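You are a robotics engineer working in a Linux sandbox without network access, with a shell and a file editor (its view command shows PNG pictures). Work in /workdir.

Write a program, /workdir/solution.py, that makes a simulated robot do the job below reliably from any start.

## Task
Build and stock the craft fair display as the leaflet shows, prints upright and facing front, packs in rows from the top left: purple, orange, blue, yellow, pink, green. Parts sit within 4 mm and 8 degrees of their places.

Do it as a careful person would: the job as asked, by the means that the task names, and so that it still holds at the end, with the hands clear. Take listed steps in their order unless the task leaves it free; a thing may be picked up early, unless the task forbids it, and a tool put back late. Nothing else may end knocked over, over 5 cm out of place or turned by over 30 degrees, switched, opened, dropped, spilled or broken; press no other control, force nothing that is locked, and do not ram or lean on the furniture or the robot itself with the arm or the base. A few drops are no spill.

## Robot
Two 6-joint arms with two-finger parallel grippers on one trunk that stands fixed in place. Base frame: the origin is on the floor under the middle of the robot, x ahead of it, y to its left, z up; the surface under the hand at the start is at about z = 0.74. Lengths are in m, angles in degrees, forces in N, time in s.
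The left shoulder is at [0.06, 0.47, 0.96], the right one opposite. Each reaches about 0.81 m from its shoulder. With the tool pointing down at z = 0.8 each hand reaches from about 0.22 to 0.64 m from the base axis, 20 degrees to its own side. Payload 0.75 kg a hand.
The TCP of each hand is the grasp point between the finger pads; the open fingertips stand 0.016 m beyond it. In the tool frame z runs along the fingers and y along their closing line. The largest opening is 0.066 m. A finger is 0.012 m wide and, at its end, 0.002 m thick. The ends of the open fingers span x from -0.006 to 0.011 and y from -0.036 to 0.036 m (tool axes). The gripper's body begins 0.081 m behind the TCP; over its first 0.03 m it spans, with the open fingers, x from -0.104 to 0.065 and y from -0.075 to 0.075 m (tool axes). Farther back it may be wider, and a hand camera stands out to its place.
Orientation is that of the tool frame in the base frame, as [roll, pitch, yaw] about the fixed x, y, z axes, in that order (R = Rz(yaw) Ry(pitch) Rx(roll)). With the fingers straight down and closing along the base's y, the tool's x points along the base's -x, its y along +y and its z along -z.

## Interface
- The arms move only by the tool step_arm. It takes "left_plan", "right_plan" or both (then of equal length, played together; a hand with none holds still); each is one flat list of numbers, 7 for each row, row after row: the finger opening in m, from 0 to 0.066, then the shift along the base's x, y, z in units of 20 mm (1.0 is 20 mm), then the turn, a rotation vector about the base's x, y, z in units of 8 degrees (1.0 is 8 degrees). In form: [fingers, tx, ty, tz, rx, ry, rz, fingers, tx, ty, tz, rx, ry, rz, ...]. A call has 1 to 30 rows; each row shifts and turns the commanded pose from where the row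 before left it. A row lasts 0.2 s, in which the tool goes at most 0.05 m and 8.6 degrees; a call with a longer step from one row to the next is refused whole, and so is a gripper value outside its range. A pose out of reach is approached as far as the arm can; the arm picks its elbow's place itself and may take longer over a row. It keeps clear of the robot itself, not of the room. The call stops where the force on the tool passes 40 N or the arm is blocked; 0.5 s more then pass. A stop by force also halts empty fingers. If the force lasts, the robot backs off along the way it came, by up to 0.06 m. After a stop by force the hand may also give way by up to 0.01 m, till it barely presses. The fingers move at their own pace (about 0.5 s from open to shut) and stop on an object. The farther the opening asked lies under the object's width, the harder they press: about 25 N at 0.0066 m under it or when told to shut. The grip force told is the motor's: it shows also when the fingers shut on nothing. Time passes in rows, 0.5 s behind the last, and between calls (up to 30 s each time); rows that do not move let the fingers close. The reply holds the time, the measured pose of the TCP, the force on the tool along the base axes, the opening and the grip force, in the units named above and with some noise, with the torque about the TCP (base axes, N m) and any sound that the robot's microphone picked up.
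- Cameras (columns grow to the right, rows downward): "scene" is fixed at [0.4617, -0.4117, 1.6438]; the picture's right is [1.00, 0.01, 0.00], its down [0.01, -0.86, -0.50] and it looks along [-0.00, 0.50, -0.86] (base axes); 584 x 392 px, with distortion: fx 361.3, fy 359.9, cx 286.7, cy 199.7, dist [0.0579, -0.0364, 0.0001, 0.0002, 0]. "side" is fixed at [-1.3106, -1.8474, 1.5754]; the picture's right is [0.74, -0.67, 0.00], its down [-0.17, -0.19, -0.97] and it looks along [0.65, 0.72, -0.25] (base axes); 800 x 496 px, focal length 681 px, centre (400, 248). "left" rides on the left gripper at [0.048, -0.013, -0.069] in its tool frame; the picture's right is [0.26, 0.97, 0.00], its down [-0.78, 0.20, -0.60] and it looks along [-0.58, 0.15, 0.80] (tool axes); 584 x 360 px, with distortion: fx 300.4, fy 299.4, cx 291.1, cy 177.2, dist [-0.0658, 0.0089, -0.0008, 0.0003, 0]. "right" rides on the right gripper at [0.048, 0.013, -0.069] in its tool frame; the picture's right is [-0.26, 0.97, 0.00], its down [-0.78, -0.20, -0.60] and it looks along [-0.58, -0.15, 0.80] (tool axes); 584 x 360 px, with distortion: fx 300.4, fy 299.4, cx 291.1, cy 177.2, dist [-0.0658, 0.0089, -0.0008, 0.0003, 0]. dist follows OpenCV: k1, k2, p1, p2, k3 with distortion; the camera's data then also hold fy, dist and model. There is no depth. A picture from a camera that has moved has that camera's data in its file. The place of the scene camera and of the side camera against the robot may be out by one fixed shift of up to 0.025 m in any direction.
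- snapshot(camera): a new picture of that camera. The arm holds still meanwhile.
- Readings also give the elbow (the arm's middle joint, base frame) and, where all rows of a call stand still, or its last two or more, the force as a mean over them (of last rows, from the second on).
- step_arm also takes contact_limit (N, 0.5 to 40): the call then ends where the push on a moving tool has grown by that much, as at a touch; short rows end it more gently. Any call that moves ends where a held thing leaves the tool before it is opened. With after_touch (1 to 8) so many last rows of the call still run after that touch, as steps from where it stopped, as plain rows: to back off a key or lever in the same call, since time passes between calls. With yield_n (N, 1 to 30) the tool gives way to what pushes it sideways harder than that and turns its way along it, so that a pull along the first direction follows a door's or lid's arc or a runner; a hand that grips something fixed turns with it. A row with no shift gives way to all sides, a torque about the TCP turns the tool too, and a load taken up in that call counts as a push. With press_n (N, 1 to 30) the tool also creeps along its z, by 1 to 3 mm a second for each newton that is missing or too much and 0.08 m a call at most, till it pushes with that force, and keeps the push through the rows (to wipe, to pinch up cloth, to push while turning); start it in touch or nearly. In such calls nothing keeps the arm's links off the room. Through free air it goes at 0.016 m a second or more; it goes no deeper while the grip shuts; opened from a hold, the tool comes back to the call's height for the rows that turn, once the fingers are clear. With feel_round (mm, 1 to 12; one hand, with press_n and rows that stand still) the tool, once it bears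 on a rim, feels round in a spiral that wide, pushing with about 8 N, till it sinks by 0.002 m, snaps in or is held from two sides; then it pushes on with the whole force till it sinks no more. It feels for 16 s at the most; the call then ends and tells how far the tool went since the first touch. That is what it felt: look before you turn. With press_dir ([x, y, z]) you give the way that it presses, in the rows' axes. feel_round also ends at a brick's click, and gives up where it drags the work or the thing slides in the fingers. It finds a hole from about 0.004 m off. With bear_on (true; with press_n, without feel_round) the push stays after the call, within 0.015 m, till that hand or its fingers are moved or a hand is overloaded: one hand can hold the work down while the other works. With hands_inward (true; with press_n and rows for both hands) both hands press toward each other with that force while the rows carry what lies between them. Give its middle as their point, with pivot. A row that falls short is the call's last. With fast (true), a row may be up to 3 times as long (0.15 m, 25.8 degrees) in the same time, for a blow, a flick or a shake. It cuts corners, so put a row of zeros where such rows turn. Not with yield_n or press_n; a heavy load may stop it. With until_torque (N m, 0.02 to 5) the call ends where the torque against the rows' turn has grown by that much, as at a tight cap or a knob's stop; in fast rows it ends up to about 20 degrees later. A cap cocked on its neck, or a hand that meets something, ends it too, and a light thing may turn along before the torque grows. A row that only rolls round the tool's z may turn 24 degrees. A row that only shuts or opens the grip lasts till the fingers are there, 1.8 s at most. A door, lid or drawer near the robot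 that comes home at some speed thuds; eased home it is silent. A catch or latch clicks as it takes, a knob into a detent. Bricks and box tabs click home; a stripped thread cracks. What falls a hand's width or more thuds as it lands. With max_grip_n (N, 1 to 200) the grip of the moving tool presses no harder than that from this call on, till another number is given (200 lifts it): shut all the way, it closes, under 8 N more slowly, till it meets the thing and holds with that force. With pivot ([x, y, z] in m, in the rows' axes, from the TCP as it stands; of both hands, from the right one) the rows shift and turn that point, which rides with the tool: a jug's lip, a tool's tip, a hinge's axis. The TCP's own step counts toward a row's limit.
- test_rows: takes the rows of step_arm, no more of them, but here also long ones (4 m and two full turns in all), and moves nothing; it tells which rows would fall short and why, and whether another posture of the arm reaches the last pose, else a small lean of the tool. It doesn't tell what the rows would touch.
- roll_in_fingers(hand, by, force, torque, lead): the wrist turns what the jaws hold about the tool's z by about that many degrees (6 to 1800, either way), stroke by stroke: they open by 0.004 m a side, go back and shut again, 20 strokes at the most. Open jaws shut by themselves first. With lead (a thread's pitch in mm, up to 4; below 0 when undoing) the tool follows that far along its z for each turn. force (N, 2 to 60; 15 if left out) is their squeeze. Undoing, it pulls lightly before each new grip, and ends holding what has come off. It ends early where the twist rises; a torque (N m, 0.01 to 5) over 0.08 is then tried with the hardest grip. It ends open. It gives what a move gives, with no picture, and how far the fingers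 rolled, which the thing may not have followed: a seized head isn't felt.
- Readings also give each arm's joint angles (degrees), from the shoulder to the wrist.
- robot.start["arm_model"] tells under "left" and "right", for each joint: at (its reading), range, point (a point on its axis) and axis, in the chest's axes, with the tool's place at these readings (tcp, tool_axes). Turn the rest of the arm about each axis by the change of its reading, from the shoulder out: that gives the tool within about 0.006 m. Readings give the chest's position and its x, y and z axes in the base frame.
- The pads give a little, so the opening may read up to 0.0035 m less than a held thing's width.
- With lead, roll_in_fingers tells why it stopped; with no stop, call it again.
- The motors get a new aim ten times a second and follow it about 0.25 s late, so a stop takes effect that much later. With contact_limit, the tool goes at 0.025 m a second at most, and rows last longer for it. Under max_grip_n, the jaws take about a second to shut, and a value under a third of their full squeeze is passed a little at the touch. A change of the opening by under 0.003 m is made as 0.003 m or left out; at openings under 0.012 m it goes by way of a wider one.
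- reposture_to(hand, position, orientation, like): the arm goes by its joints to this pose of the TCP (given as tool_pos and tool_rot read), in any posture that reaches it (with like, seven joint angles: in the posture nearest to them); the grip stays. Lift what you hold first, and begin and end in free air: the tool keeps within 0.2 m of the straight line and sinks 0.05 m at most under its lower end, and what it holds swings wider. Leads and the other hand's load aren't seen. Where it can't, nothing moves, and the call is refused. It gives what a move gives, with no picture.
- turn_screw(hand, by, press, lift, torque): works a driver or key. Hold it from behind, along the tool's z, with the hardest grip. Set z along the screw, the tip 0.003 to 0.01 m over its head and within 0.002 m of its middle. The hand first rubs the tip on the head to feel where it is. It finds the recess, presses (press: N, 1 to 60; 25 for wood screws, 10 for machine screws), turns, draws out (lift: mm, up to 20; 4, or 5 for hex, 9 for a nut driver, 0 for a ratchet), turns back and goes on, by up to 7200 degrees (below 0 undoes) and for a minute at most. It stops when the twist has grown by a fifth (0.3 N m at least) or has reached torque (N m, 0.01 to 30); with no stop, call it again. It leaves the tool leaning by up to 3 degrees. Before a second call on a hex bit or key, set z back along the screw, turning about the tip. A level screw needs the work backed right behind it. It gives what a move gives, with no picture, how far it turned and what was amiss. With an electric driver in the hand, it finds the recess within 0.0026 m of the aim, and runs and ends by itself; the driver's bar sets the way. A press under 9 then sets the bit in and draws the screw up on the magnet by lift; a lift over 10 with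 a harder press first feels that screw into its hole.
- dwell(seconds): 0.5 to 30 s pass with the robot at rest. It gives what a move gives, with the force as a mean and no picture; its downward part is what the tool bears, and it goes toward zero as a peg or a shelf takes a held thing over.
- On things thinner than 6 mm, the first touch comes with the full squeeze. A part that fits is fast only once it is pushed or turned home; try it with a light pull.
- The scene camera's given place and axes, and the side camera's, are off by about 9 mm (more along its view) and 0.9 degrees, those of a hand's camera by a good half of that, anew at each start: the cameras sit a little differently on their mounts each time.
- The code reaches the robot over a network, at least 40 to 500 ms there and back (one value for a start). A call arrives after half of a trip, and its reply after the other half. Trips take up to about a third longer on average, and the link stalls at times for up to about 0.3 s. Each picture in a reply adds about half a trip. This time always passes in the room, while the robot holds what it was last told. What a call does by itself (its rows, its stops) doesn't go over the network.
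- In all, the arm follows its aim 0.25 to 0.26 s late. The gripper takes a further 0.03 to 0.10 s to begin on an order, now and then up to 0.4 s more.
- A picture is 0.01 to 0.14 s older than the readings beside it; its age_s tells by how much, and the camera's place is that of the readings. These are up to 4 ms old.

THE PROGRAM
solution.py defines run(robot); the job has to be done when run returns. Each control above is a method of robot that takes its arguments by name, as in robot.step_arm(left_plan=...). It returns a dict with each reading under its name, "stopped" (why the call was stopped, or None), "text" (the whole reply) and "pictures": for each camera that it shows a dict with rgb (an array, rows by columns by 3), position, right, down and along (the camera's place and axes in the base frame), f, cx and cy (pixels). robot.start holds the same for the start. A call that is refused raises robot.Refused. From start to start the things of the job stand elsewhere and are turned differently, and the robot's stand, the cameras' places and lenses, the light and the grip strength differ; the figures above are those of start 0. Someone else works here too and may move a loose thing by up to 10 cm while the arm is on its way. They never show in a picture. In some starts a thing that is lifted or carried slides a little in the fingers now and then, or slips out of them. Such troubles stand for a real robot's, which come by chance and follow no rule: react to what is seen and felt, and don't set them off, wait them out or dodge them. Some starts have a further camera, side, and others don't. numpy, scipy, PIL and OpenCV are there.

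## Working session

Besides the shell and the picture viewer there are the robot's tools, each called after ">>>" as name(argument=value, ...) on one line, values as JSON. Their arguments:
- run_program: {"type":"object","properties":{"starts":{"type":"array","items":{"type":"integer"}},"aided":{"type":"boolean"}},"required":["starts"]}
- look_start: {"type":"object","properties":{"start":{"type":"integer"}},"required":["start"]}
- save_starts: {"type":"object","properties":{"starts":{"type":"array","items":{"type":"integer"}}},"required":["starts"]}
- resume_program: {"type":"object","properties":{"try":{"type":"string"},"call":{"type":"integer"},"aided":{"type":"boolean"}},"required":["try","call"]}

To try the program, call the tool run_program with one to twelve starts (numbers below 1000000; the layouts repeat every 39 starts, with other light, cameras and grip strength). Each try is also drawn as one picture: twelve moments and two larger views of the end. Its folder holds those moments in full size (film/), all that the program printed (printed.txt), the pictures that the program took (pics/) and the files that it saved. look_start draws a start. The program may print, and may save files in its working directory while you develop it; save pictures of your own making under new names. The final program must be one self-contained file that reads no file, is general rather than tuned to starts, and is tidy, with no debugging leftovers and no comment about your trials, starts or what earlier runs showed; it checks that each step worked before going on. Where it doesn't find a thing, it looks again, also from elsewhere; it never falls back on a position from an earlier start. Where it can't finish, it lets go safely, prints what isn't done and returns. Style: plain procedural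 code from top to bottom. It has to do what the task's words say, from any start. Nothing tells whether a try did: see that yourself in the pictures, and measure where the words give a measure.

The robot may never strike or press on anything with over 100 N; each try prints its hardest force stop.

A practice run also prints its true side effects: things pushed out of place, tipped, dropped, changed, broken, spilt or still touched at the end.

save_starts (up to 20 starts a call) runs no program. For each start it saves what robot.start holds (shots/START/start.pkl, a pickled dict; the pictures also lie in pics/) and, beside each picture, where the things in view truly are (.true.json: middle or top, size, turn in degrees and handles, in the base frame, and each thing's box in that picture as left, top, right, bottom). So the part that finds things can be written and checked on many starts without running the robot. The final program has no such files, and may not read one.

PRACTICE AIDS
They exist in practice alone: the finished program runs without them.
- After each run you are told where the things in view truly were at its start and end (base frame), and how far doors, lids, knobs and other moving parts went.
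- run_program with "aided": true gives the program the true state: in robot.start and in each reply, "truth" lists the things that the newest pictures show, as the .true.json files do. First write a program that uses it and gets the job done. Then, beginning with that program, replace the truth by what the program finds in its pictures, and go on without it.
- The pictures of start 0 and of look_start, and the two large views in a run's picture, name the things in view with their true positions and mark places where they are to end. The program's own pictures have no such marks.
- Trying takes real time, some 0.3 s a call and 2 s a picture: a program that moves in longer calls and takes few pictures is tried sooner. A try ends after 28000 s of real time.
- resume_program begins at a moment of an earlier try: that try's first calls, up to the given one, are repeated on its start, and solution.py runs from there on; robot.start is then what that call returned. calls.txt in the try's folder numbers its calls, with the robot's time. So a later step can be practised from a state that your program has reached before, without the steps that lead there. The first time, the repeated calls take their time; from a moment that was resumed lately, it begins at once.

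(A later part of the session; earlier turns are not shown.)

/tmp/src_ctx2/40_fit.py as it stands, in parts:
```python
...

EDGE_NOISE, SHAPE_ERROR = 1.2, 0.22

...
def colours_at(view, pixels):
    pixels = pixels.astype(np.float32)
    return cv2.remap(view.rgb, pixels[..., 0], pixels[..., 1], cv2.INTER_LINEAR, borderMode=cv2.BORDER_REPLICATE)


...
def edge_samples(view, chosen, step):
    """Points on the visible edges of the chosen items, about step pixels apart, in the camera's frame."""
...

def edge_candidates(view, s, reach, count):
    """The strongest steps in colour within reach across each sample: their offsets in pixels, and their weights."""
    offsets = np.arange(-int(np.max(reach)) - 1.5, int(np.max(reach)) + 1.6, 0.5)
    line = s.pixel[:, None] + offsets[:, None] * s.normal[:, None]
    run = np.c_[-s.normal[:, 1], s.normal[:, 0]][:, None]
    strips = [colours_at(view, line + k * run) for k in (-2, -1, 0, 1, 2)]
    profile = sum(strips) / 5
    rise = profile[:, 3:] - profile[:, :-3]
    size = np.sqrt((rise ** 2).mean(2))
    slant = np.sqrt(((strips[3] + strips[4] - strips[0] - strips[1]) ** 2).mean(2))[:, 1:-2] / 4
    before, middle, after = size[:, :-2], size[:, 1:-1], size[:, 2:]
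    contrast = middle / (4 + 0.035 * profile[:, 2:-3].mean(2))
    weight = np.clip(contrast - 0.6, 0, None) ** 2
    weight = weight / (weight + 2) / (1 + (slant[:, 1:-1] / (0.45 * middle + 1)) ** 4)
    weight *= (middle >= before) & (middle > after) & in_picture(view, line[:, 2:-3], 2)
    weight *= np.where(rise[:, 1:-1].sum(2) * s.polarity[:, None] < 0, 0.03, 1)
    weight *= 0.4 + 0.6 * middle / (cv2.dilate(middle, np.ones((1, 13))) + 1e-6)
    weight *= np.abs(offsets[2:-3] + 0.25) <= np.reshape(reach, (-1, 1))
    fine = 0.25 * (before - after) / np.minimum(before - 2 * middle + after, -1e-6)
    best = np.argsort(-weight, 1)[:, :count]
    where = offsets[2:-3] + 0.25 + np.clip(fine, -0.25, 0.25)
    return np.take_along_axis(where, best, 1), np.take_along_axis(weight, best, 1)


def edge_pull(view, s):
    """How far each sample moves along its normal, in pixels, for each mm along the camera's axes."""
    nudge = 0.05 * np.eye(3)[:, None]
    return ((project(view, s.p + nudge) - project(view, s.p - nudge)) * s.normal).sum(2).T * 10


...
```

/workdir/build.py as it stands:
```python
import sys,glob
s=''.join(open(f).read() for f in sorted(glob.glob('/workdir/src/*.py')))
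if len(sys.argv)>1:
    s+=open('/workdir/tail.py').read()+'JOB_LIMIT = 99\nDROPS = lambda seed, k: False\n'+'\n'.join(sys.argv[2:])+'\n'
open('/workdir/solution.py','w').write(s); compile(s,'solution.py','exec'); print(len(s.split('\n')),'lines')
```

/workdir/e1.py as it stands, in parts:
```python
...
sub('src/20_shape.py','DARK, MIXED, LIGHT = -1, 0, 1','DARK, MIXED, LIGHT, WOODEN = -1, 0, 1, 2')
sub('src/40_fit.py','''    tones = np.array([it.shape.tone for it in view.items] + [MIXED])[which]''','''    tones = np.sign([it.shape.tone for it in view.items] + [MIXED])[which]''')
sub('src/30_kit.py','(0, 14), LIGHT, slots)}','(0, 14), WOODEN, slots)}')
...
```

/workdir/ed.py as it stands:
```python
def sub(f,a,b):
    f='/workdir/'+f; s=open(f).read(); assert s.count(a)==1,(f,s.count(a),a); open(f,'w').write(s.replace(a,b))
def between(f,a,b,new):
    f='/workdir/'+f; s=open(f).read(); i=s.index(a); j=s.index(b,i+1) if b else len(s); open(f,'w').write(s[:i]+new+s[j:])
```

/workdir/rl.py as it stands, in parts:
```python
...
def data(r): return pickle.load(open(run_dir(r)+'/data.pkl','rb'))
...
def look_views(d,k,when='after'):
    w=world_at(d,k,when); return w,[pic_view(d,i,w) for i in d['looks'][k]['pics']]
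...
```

View /workdir/v/m.png

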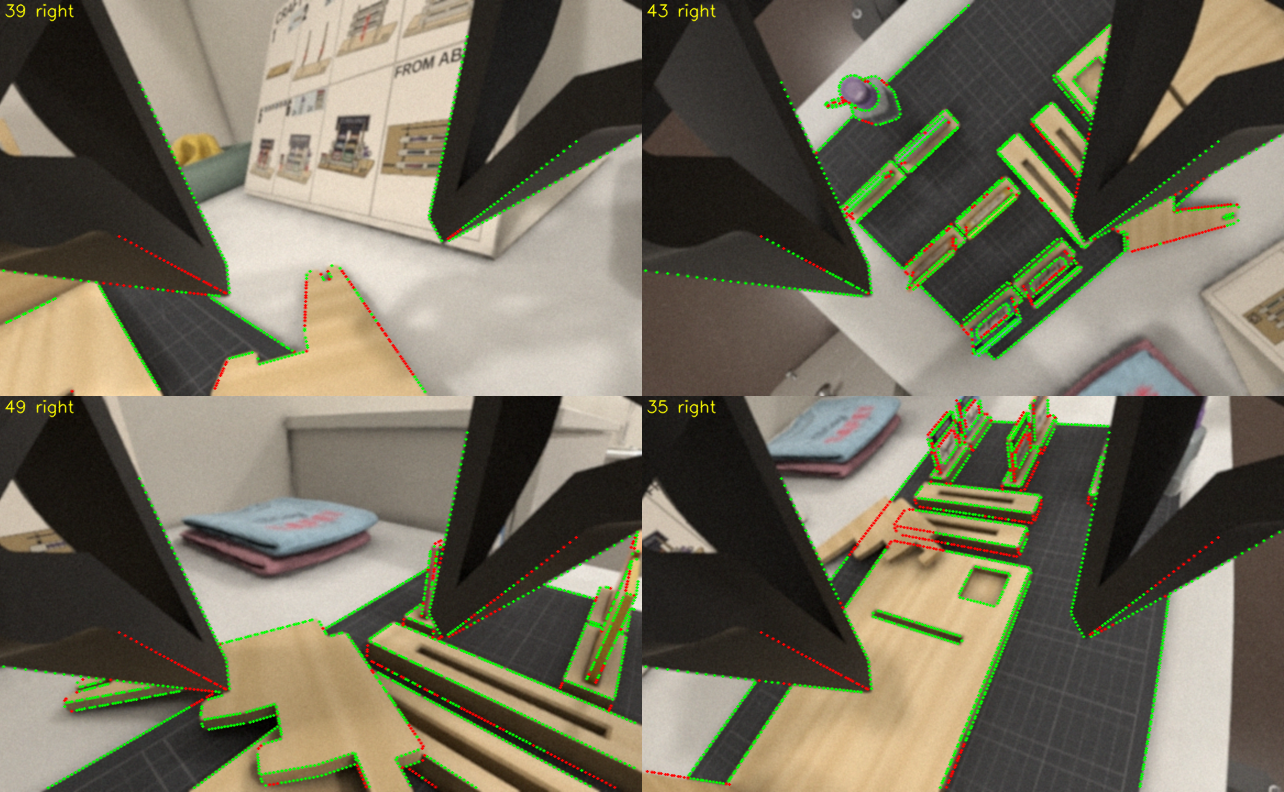

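```bash
cd /workdir && cat src/30_kit.py
```

```text
# ---------------------------------------------------------------- the hand and the arm's links, as shapes

PAD, FINGERTIP = np.array([3.8, 0, 9.0]), np.array([3.8, 0, 16.2])
WIDE_OPEN = 66


@lru_cache(None)
def finger_shape(side):
    """A finger at zero opening, in the tool's frame."""
    mirror = np.array([1, side, 1])
    a, b, c, d = np.array([(-1.24, .14, 16.2), (8.79, .14, 16.2), (8.79, 1.85, 16.2), (-1.24, 1.85, 16.2)]) * mirror
    e, f, g, h = np.array([(-19.6, 5.1, -36), (18.96, 5.1, -36), (19.26, 24.3, -36), (-17, 24.3, -36)]) * mirror
    inner, outer, near, far = np.array([(0, -1, -.08), (0, 1, .33), (1, 0, .25), (-1, 0, .33)]) * mirror
    solids = [np.array([a, b, c, d, e, f, g, h]),
              np.vstack([[e, f, g, h], corners((-23, 27), (6, 27), (-48, -59)) * mirror]),
              corners((-19, 18), (7, 27), (-59, -75)) * mirror]
    edges = [edge(a, b, inner, Z), edge(a, e, inner, far), edge(c, g, near, outer), edge(b, f, inner, near)]
    return make_shape(solids, edges, DARK)


@lru_cache(None)
def palm_shape(side):
    wrist = [(x, y, z) for x, y in turn(Z, np.arange(8) * 45.0)[:, :2, 0] * 40 for z in (-138, -225)]
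    mount = [(x, y, z) for y in (-24, 24) for x, z in [(-100, -99), (-62, -112), (-72, -138), (-112, -120)]]
    return make_shape([corners((-18, 20), (-74, 74), (-73, -102)), corners((-40, 20), (-17, 17), (-96, -140)),
                       corners((18, 66), (2 * side, 25 * side), (-68, -93)), np.array(mount),
                       corners((-75, -30), (-16, 16), (-114, -140)), np.array(wrist)], [], DARK)


@lru_cache(None)
def palm_skin(side):
    return skin(palm_shape(side).solids, 9)


@lru_cache(None)
def hand_shape(side, opening):
    solids = [s + Y * k * opening / 2 for k in (-1, 1) for s in finger_shape(k).solids]
    shape = make_shape(solids + palm_shape(side).solids, [], DARK)
    shape.cloud = make_cloud(np.vstack([skin(solids, 5), palm_skin(side)]))
    return shape


@lru_cache(None)
def link_shapes():
    upper = make_shape([corners((-30, 30), (-40, 40), (0, 320)), corners((-30, 90), (-40, 40), (265, 335))], [], DARK)
    fore = make_shape([corners((-32, 32), (-36, 36), (-30, 325))], [], DARK)
    for shape in (upper, fore):
        shape.cloud = make_cloud(skin(shape.solids, 22))
    return upper, fore


# ---------------------------------------------------------------- the kit
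# The board's frame lies on the mat under the middle of the base: x to the back, y to the left, z up.
# A part's frame lies at the middle of its lower end, with the board's axes when the part is in its place.

STEPS = [(-48, 26), (-10, 50), (28, 74)]
SIDE_SLOTS = [85, -85]
SIGN_SLOT, TAG_SLOT, POCKET = (60, 0, 128), (-48, 141, 2), (-42.2, -141.8, 3.8)
RACKS = [(15, -205, 3), (15, -253, 3)]
SIGN_HOLDER, TAG_HOLDER = (85, 310, 2), (-130, 130, 2)
PACK_HOLDERS = [(x, y, 2) for x in (-115, -20, 75) for y in (-315, -393)]
SHELF_HEIGHT, NOTCH_DEPTH, PACK_DEPTH = 22, 5, 14
PACK_HUES = {'purple': 272, 'orange': 22, 'blue': 208, 'yellow': 48, 'pink': 335, 'green': 140}


def fixture_shapes():
    """What stands fast on the table, by name."""
    slots = [e for y in SIDE_SLOTS for e in slot_edges((-45.5, 45.5), around(y, 3.5), 14, 1.5)]
    slots += slot_edges(around(TAG_SLOT[0], 2), around(TAG_SLOT[1], 23.5), 14, 1.5)
    slots += slot_edges(around(POCKET[0], 18.2), around(POCKET[1], 18.2), 14, 1.5)
    mat = [(-190, 130), (-435, 435), (-8, -0.4)]
    shapes = {'table': make_shape([corners((-236, 500), (-565, 573), (-40, -8))], [], LIGHT),
              'mat': make_shape([corners(*mat)], [e for e in box_edges(*mat) if min(e[2], e[5]) > -4], DARK),
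              'base': block((-76, 76), (-170, 170), (0, 14), WOODEN, slots)}
    holders = [(p, 72, 14, 13.8) for p in RACKS] + [(p, 11, 37, 13.8) for p in PACK_HOLDERS]
    holders += [(SIGN_HOLDER, 11, 117, 15.7), (TAG_HOLDER, 10.5, 29.5, 13.8)]
    for k, (p, x, y, top) in enumerate(holders):
        shapes[f'holder {k}'] = block(around(p[0], x), around(p[1], y), (0, top), WOODEN)
    return shapes


def room_shapes():
    """What stands round the mat and must not be touched: the wall, the chest, the basket, the leaflet and the shirts."""
    slope = [(x, y, z) for y in (-600, 600) for x, z in [(238, -8), (238, 40), (385, 280), (385, 900), (600, 900), (600, -8)]]
    solids = [corners((-900, 600), (592, 700), (-100, 900)), corners((20, 600), (-1500, -570), (-700, 165)),
              corners((220, 430), (320, 570), (-8, 115)), np.array(slope, float)]
    return [make_shape([solid], [], LIGHT) for solid in solids]


def side_shape():
    outline = [(-70, 11), (-45, 11), (-45, 0), (45, 0), (45, 11), (71, 11), (71, 161), (64.5, 161), (62.5, 159),
               (62.5, 137), (57.5, 137), (57.5, 159), (55.5, 161), (49.2, 161)]
    pieces = [[(-45, 0), (45, 0), (45, 11), (-45, 11)], [(-70, 11), (71, 11), (71, 23), (-70, 23)],
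              [(38.6, 71), (71, 71), (71, 137), (45.9, 137), (38.6, 85)],
              [(45.9, 137), (57.5, 137), (57.5, 161), (49.2, 161)], [(62.5, 137), (71, 137), (71, 161), (62.5, 161)]]
    for k, (x, z) in reversed(list(enumerate(STEPS))):
        z, front = z - 3, x - 24 if k else -70
        lip = [(x - 10.6, z), (x - 10.6, z + 8), (x - 12.6, z + 10), (front, z + 10)]
        outline += [(x + 10.6, z + 14), (x + 10.6, z)] + lip
        pieces.append(lip + [(front - 1.7 * (k > 0), z)])
        if k:
            pieces.append([(x - 27.4, z - 24), (71, z - 24), (71, z), (x - 25.7, z), (x - 27.4, z - 10)])
    solids = [np.array([(x, y, z) for x, z in piece for y in (-3, 3)], float) for piece in pieces]
    return make_shape(solids, prism_edges(outline, 1, -3, 3), WOODEN)


def notched_bar(half, height, depth, tone, more=()):
    """A shelf or the sign: it spans both sides, with a notch for each."""
    notch = [(-5.6, 0), (-3.8, 1.8), (-3.8, depth), (3.8, depth), (3.8, 1.8), (5.6, 0)]
    outline = [(-110, 0)] + [(c + y, z) for c in (-85, 85) for y, z in notch] + [(110, 0), (110, height), (-110, height)]
    solids = [corners((-half, half), (-110, 110), (depth, height))]
    solids += [corners((-half, half), y, (0, depth)) for y in [(-110, -88.8), (-81.2, 81.2), (88.8, 110)]]
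    return make_shape(solids, prism_edges(outline, 0, -half, half) + list(more), tone)


def spray_shape():
    """A square bottle with round corners, a collar, a cap, and a ring on its +x side."""
    def square(inset, z, count=24):
        return circle(7.5 - inset, z, count) + 9.3 * np.sign(circle(1, 0, count))

    rings = [[circle(1), square(1.8, 0), square(0, 1.4), square(0, 59.5), square(3, 61)],
             [circle(1, 66), circle(12, 66), circle(12, 79.5), circle(10.6, 79.5)],
             [circle(10.6, 80.5), circle(10.6, 100.8), circle(9.4, 102), circle(1, 102)],
             put(frame((22, 0, 77)) @ spin(1, -np.arange(0, 361, 22.5)), circle(1.05, 0, 8) + 9 * X)]
    edges = [e for row in rings for e in round_edges(row)]
    edges += [edge(a, b, a + b - 132 * Z, a + b - 132 * Z, Z, rule=4, runs_on=9)
              for a, b in zip(circle(12, 66), np.roll(circle(12, 66), 1, 0))]
    solids = [np.vstack(row) for row in [(square(0, 0.5, 8), square(0, 59.5, 8), circle(9, 65, 8)),
                                         (circle(12, 66, 12), circle(12, 79.5, 12)), (circle(10.6, 79.5, 12), circle(10.6, 101.5, 12))]]
    shape = make_shape(solids, edges, MIXED)
    shape.bulk = make_shape(solids + [corners((11, 32.2), (-1.5, 1.5), (66.5, 87.5))], [], MIXED)
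    return shape


def grid(x, y, z):
    return corners(*(np.atleast_1d(v) for v in (x, y, z)))


def make_grips(bulk, pinches, sink=0):
    """pinches: for each way of taking the part, the closing axis, the width, the points and a surcharge.
    With sink, the points lie off its faces, and the fingertips go on by so much, down to what it lies on."""
    frames, widths, costs = [], [], []
    for axis, width, points, surcharge in pinches:
        reference = Z if abs(axis[2]) < 0.5 else X
        ways = turn(axis, np.arange(0, 360, 15.0)) @ reference
        for y in (axis, -axis):
            R = np.stack([np.cross(y, ways), np.broadcast_to(y, ways.shape), ways], -1)
            frames.append((frame(points[:, None], R) @ frame(-PAD)).reshape(-1, 4, 4))
            widths += [width] * len(frames[-1])
            costs += [surcharge] * len(frames[-1])
    frames, widths = np.concatenate(frames), np.array(widths)
    aloof = distance_to(bulk, put(frames, FINGERTIP)) * bool(sink)
    room, costs = np.where(aloof < 4.5, 8.0, 0), np.array(costs) + 4 * (aloof > 3.5)
    for side, back in itertools.product((-1, 1), (0, 20)):
        close_in(room, make_cloud(palm_skin(side)), drawn_back(frames, back), [(bulk, np.eye(4))])
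    for width, back in itertools.product(np.unique(widths), (0, 12, 24)):
        spare = np.where(widths == width, 2.0, -1)
        close_in(spare, hand_shape(1, opening_for(width)).cloud, drawn_back(frames, back), [(bulk, np.eye(4))])
        room[(widths == width) & (spare < 2 - 1.5 * bool(sink))] = 0
    keep = room >= 8
    return Bag(T=frames[keep], width=widths[keep], cost=costs[keep], lean=np.eye(4), sink=sink)


def make_kind(shape, pinches, seat, gates, rests, turns=(0,), lookalikes=(), by_rim=(), leans=(), clarity=1):
    """seat: the points that go into its slot; gates: the heights over its place at which it may catch on a rim;
    rests: the ways in which it can lie on the table, in groups, the likelier first; turns: its equal ways round;
    lookalikes: the other ways round in which it has nearly the same outline; by_rim: pinches for when it lies flat;
    leans: angles about its length from which the closing fingers roll it straight;
    clarity: how much of its outline shows, beside that of a thing that isn't see-through."""
    bulk = getattr(shape, 'bulk', shape)
    grips = make_grips(bulk, pinches)
    shifts = [Bag(**dict(vars(grips), cost=grips.cost + 4, lean=frame(shape.centre) @ spin(1, a) @ frame(-shape.centre)))
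              for a in leans]
    if by_rim:
        out = np.outer([-1, 1], shape.half == shape.half.min()) * (shape.half.min() + length(FINGERTIP - PAD) + 2)
        shifts.append(make_grips(bulk, [(axis, width, (points[:, None] + out).reshape(-1, 3), surcharge)
                                        for axis, width, points, surcharge in by_rim], 2 * shape.half.min() + 3))
    return Bag(shape=shape, bulk=bulk, cloud=make_cloud(skin(bulk.solids, 6)), seat=np.array(seat, float), gates=gates,
               depth=gates[0], rests=rests, turns=turns, lookalikes=list(lookalikes), grips=grips, makeshifts=shifts,
               clarity=clarity)


def opening_for(width):
    return int(min(width + 12, WIDE_OPEN))


def part_kinds():
    def band(x, y, low, high):
        return print_edges(x, np.array([(-y, low), (-y, high), (y, high), (y, low)]), 0)

    side = side_shape()
    panel = print_edges(-2, circle(7.7, 0, 16) + np.sign(circle(1, 0, 16)) * [15.4, 5, 0] + 30.15 * Y, 3)
    discs = [e for y in (-19.1, -6.35, 6.35, 19.1) for e in print_edges(-2, circle(4.8, 0, 12) + [y, 9.5, 0], 0.7)]
    faces = grid(np.arange(-62, 70, 12.0), 0, np.r_[19, 30:160:12.0])
    faces = faces[(distance_to(side, faces[:, None] + turn(Y, np.arange(8) * 45.0) @ X * 6.5) < 1e-3).all(1)]
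    square_grips = [(axis, 34, grid(0, 0, (14, 26, 38, 50)) + aside * np.cross(axis, Z) - abs(aside) * Z, abs(aside) / 4)
                    for axis in (X, Y) for aside in (-6, 0, 6)]
    round_grips = [(axis, 21, grid(0, 0, 93), 2) for axis in turn(Z, np.arange(0, 180, 15.0)) @ X]
    slots = [e for y in (-40, 40) for e in slot_edges((-2.8, 2.8), around(y, 31), SHELF_HEIGHT, 1.5)]
    span, unslotted, notches = np.r_[-100, -75:76:12.5, 100], (-100, -75, 0, 75, 100), [(0, -85, 0), (0, 85, 0)]
    flat, upright = [spin(1, 90), spin(1, -90)], [np.eye(4)]
    return {
        'side': make_kind(side, [(Y, 6, faces, 0)], [(-45, 0, 0), (45, 0, 0)], [11], [[spin(0, 90), spin(0, -90)]],
                          by_rim=[(Z, 47, grid(-10, 0, 23.5), 0), (Z, 57, grid(-28, 0, 28.5), 2), (X, 32, grid(54.8, 0, 79), 3),
                                  (Z, 22, grid(-65, 0, 22), 5), (X, 28, grid(57, 0, 112), 5), (X, 26, grid(58, 0, 131), 7)]),
        'shelf': make_kind(notched_bar(10, SHELF_HEIGHT, NOTCH_DEPTH, LIGHT, slots),
                           [(X, 20, grid(0, span, (11, 15)), 0), (X, 20, grid(0, span[::2], (4, 19)), 3),
                            (Z, 22, grid((-3, 3), unslotted, 11), 1), (Z, 22, grid((-7, 7), unslotted, 11), 3)],
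                           notches, [10, NOTCH_DEPTH], [[spin(1, a) for a in (0, 90, 180)]], (0, 180),
                           frame(Z * SHELF_HEIGHT / 2) @ spin(1, [90, 180, 270]) @ frame(-Z * SHELF_HEIGHT / 2),
                           leans=(-16, 16)),
        'sign': make_kind(notched_bar(2, 64, 12, DARK), [(X, 4, grid(0, span, (10, 40, 54)), 0)], notches, [36, 12], [flat],
                          by_rim=[(Z, 64, grid(0, (-60, -30, 0, 30, 60), 32), 0)]),
        'pack': make_kind(block((-2, 2), (-29.8, 29.8), (0, 62), MIXED, band(-2, 29, 47.7, 60.8) + panel + discs),
                          [(X, 4, grid(0, (-21, -10, 0, 10, 21), (9, 30, 42, 53)), 0),
                           (Y, 60, grid(0, 0, (22, 30, 38, 46, 54)), 1)], [(0, -30, 0), (0, 30, 0)], [PACK_DEPTH], [flat],
                          by_rim=[(Y, 60, grid(0, 0, (16, 31, 46)), 0), (Z, 62, grid(0, (-15, 0, 15), 31), 2)]),
        'tag': make_kind(block((-1.5, 1.5), (-22.5, 22.5), (0, 60), LIGHT, band(-1.5, 21.7, 53.6, 59)),
                         [(X, 3, grid(0, (-13, 0, 13), (9, 30, 40, 51)), 0),
                          (Y, 45, grid(0, 0, (30, 40, 50)), 3)], [(0, -22, 0), (0, 22, 0)], [12], [flat],
                         by_rim=[(Y, 45, grid(0, 0, (16, 30, 44)), 0), (Z, 60, grid(0, 0, 30), 2)]),
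        'spray': make_kind(spray_shape(), square_grips + round_grips,
                           corners((-14, 14), (-14, 14), (0,)), [10.5], [upright, [spin(1, -90), spin(0, 90), spin(0, -90)]],
                           lookalikes=spin(2, [90, 180, 270]), clarity=0.8),
    }
```

```bash
cd /workdir && cat > d31.py <<'E'
import sys
sys.argv=['x']; exec(open('rl.py').read())
d=data('025_start48')
for k in (39,43):
    w,vs=look_views(d,k); v=vs[0]
    idx=[i for i,it in enumerate(v.items) if it.name=='side 2']
    s=edge_samples(v,idx,4); wh,we=edge_candidates(v,s,3,2); ok=(we*np.exp(-.5*(wh/.5)**2)).sum(1)>.1
    bad=np.flatnonzero(~ok&~s.faint)
    for i in bad[::8]:
        line=s.pixel[i]+np.arange(-5,5.1,1)[:,None]*s.normal[i]
        run=np.r_[-s.normal[i,1],s.normal[i,0]]
        c=sum(colours_at(v,(line+j*run)[None])[0] for j in (-2,-1,0,1,2))/5
        print(k,s.pixel[i].round(),s.polarity[i],wh[i].round(1),we[i].round(2)); print(c.T.round().astype(int))
E
OMP_NUM_THREADS=1 python d31.py; grep -n 'DARK,' src/20_shape.py | head -3
```

```text
39 [208.  19.] 0.0 [ 0.8 -3. ] [0.13 0.  ]
[[163 161 161 162 167 176 187 196 200 202 202]
 [157 155 154 154 155 159 165 171 171 172 172]
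 [146 144 143 140 137 134 131 129 127 126 126]]
39 [226.  45.] 0.0 [ 0.7 -3.5] [0.08 0.  ]
[[168 165 163 163 166 170 177 185 189 191 188]
 [161 157 155 154 153 152 155 158 160 161 158]
 [150 148 145 141 137 129 121 117 114 113 111]]
39 [248.  78.] 0.0 [ 0.1 -3.5] [0.05 0.  ]
[[170 165 162 162 163 165 169 174 178 181 179]
 [163 159 156 153 151 149 149 149 150 152 153]
 [154 149 145 140 133 124 115 110 109 110 108]]
39 [305. 104.] 0.0 [-0.4 -3. ] [0.14 0.  ]
[[202 200 199 198 199 202 205 208 208 208 209]
 [195 192 190 188 185 180 177 175 175 176 178]
 [184 181 176 170 159 146 135 130 128 128 129]]
39 [306.  72.] 0.0 [-0.8 -3. ] [0.07 0.  ]
[[185 184 182 182 188 196 203 204 202 201 203]
 [179 177 175 172 171 172 173 172 171 171 172]
 [168 167 162 155 146 138 132 125 121 120 121]]
39 [384.  16.] 1.0 [-1.4 -3. ] [0.95 0.  ]
[[ 68  74  86 119 166 204 223 228 227 227 227]
 [ 66  69  78 104 144 177 191 195 195 194 193]
 [ 63  65  69  86 115 137 146 146 144 145 144]]
43 [137. 131.] 0.0 [-0.3 -3. ] [0.04 0.  ]
[[161 159 156 154 156 161 165 167 169 169 168]
 [154 151 148 146 145 145 144 143 143 143 142]
 [145 142 139 134 127 119 112 107 106 105 104]]
43 [103. 140.] 0.0 [-0.3 -3.5] [0.04 0.  ]
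[[157 153 151 152 155 160 165 168 169 169 168]
 [151 148 145 144 144 143 144 145 144 142 141]
 [141 138 135 131 125 117 111 108 104 102 102]]
43 [ 72. 149.] 0.0 [ 0.  -3.5] [0.08 0.  ]
[[162 156 152 151 154 159 163 165 166 166 168]
 [157 151 147 145 143 142 141 140 140 141 143]
 [146 141 136 133 127 118 108 104 101 101 103]]
43 [ 61. 172.] 0.0 [ 1.7 -0.7] [0.77 0.04]
[[140 130 123 120 118 121 135 157 174 182 183]
 [134 125 119 115 110 109 118 136 150 155 156]
 [127 116 110 106 100  91  92 103 112 115 115]]
43 [ 92. 169.] 0.0 [ 1.8 -3.5] [0.84 0.  ]
[[ 93  93  90  89  90  95 111 138 161 170 172]
 [ 90  90  85  85  82  84  97 118 136 144 145]
 [ 85  85  82  79  74  70  75  88 101 105 105]]
5:DARK, MIXED, LIGHT, WOODEN = -1, 0, 1, 2
```

```bash
cd /workdir && cat > d32.py <<'E'
import sys
sys.argv=['x']; exec(open('rl.py').read())
import inspect
SRC=open('src/40_fit.py').read(); a=SRC.index('def edge_candidates'); b=SRC.index('def edge_pull')
def variant(g):
    ns=dict(globals()); exec(SRC[a:b].replace("    profile = sum(strips) / 5\n","    strips = [%f * c - %f * c.mean(2, keepdims=True) for c in strips]\n    profile = sum(strips) / 5\n"%(g,g-1)),ns); return ns['edge_candidates']
V={g:variant(g) for g in (1,1.5,2,3)}
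import collections
res=collections.defaultdict(list); rng=np.random.default_rng(0)
for r in sorted(glob.glob('runs/017*'))[::2]+['runs/025_start48']:
    d=data(r[5:])
    for k in range(4,len(d['looks']),3):
        w,vs=look_views(d,k)
        for v in vs:
            idx=[i for i,it in enumerate(v.items) if len(it.shape.p) and it.name!='finger']
            s=edge_samples(v,idx,4)
            if not len(s.p): continue
            sort=np.array([v.items[i].name.split()[0] for i in s.item])
            f=Bag(**vars(s)); f.pixel=s.pixel+s.normal*rng.choice([-1,1],(len(s.p),1))*rng.uniform(5,14,(len(s.p),1))
            for g,fn in V.items():
                wh,we=fn(v,s,3,2); ok=(we*np.exp(-.5*(wh/np.hypot(.45,.22*300/s.p[:,2:]))**2)).sum(1)>.1
                wh2,we2=fn(v,f,3,2); no=(we2*np.exp(-.5*(wh2/np.hypot(.45,.22*300/s.p[:,2:]))**2)).sum(1)>.1
                for t in set(sort):
                    m=(sort==t)&~s.faint
                    res[t,g].append((m.sum(),ok[m].sum(),no[m].sum(),(np.abs(wh[m&ok,0]).clip(0,1.5)).sum()))
for t in sorted({k[0] for k in res}):
    print(t.ljust(7),end='')
    for g in V:
        n,ok,no,e=np.sum(res[t,g],0); print(' | g%.1f %.3f false %.3f err %.3f'%(g,ok/n,no/n,e/ok),end='')
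    print()
E
OMP_NUM_THREADS=1 python d32.py
```

```text
base    | g1.0 0.945 false 0.053 err 0.253 | g1.5 0.946 false 0.054 err 0.253 | g2.0 0.948 false 0.054 err 0.253 | g3.0 0.952 false 0.054 err 0.253
holder  | g1.0 0.838 false 0.070 err 0.229 | g1.5 0.873 false 0.070 err 0.230 | g2.0 0.890 false 0.070 err 0.228 | g3.0 0.901 false 0.069 err 0.228
mat     | g1.0 0.986 false 0.055 err 0.123 | g1.5 0.986 false 0.056 err 0.123 | g2.0 0.986 false 0.056 err 0.123 | g3.0 0.986 false 0.056 err 0.123
pack    | g1.0 0.882 false 0.153 err 0.409 | g1.5 0.896 false 0.154 err 0.409 | g2.0 0.905 false 0.154 err 0.408 | g3.0 0.915 false 0.154 err 0.406
shelf   | g1.0 0.874 false 0.085 err 0.305 | g1.5 0.892 false 0.086 err 0.305 | g2.0 0.902 false 0.086 err 0.306 | g3.0 0.910 false 0.087 err 0.306
side    | g1.0 0.769 false 0.070 err 0.326 | g1.5 0.791 false 0.070 err 0.326 | g2.0 0.800 false 0.071 err 0.327 | g3.0 0.812 false 0.071 err 0.325
sign    | g1.0 0.874 false 0.073 err 0.409 | g1.5 0.879 false 0.074 err 0.407 | g2.0 0.882 false 0.075 err 0.407 | g3.0 0.883 false 0.074 err 0.405
spray   | g1.0 0.758 false 0.105 err 0.478 | g1.5 0.766 false 0.106 err 0.477 | g2.0 0.776 false 0.108 err 0.483 | g3.0 0.783 false 0.111 err 0.480
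tag     | g1.0 0.885 false 0.091 err 0.419 | g1.5 0.891 false 0.093 err 0.419 | g2.0 0.900 false 0.093 err 0.416 | g3.0 0.906 false 0.095 err 0.414
```

```bash
cd /workdir && python - <<'E'
exec(open('ed.py').read())
sub('src/40_fit.py','''    profile = sum(strips) / 5
''','''    strips = [strip + HUE_BOOST * (strip - strip.mean(2, keepdims=True)) for strip in strips]
    profile = sum(strips) / 5
''')
sub('src/40_fit.py','EDGE_NOISE, SHAPE_ERROR = 1.2, 0.22','EDGE_NOISE, SHAPE_ERROR, HUE_BOOST = 1.2, 0.22, 1.7')
E
python build.py dev
```

```text
2557 lines
```

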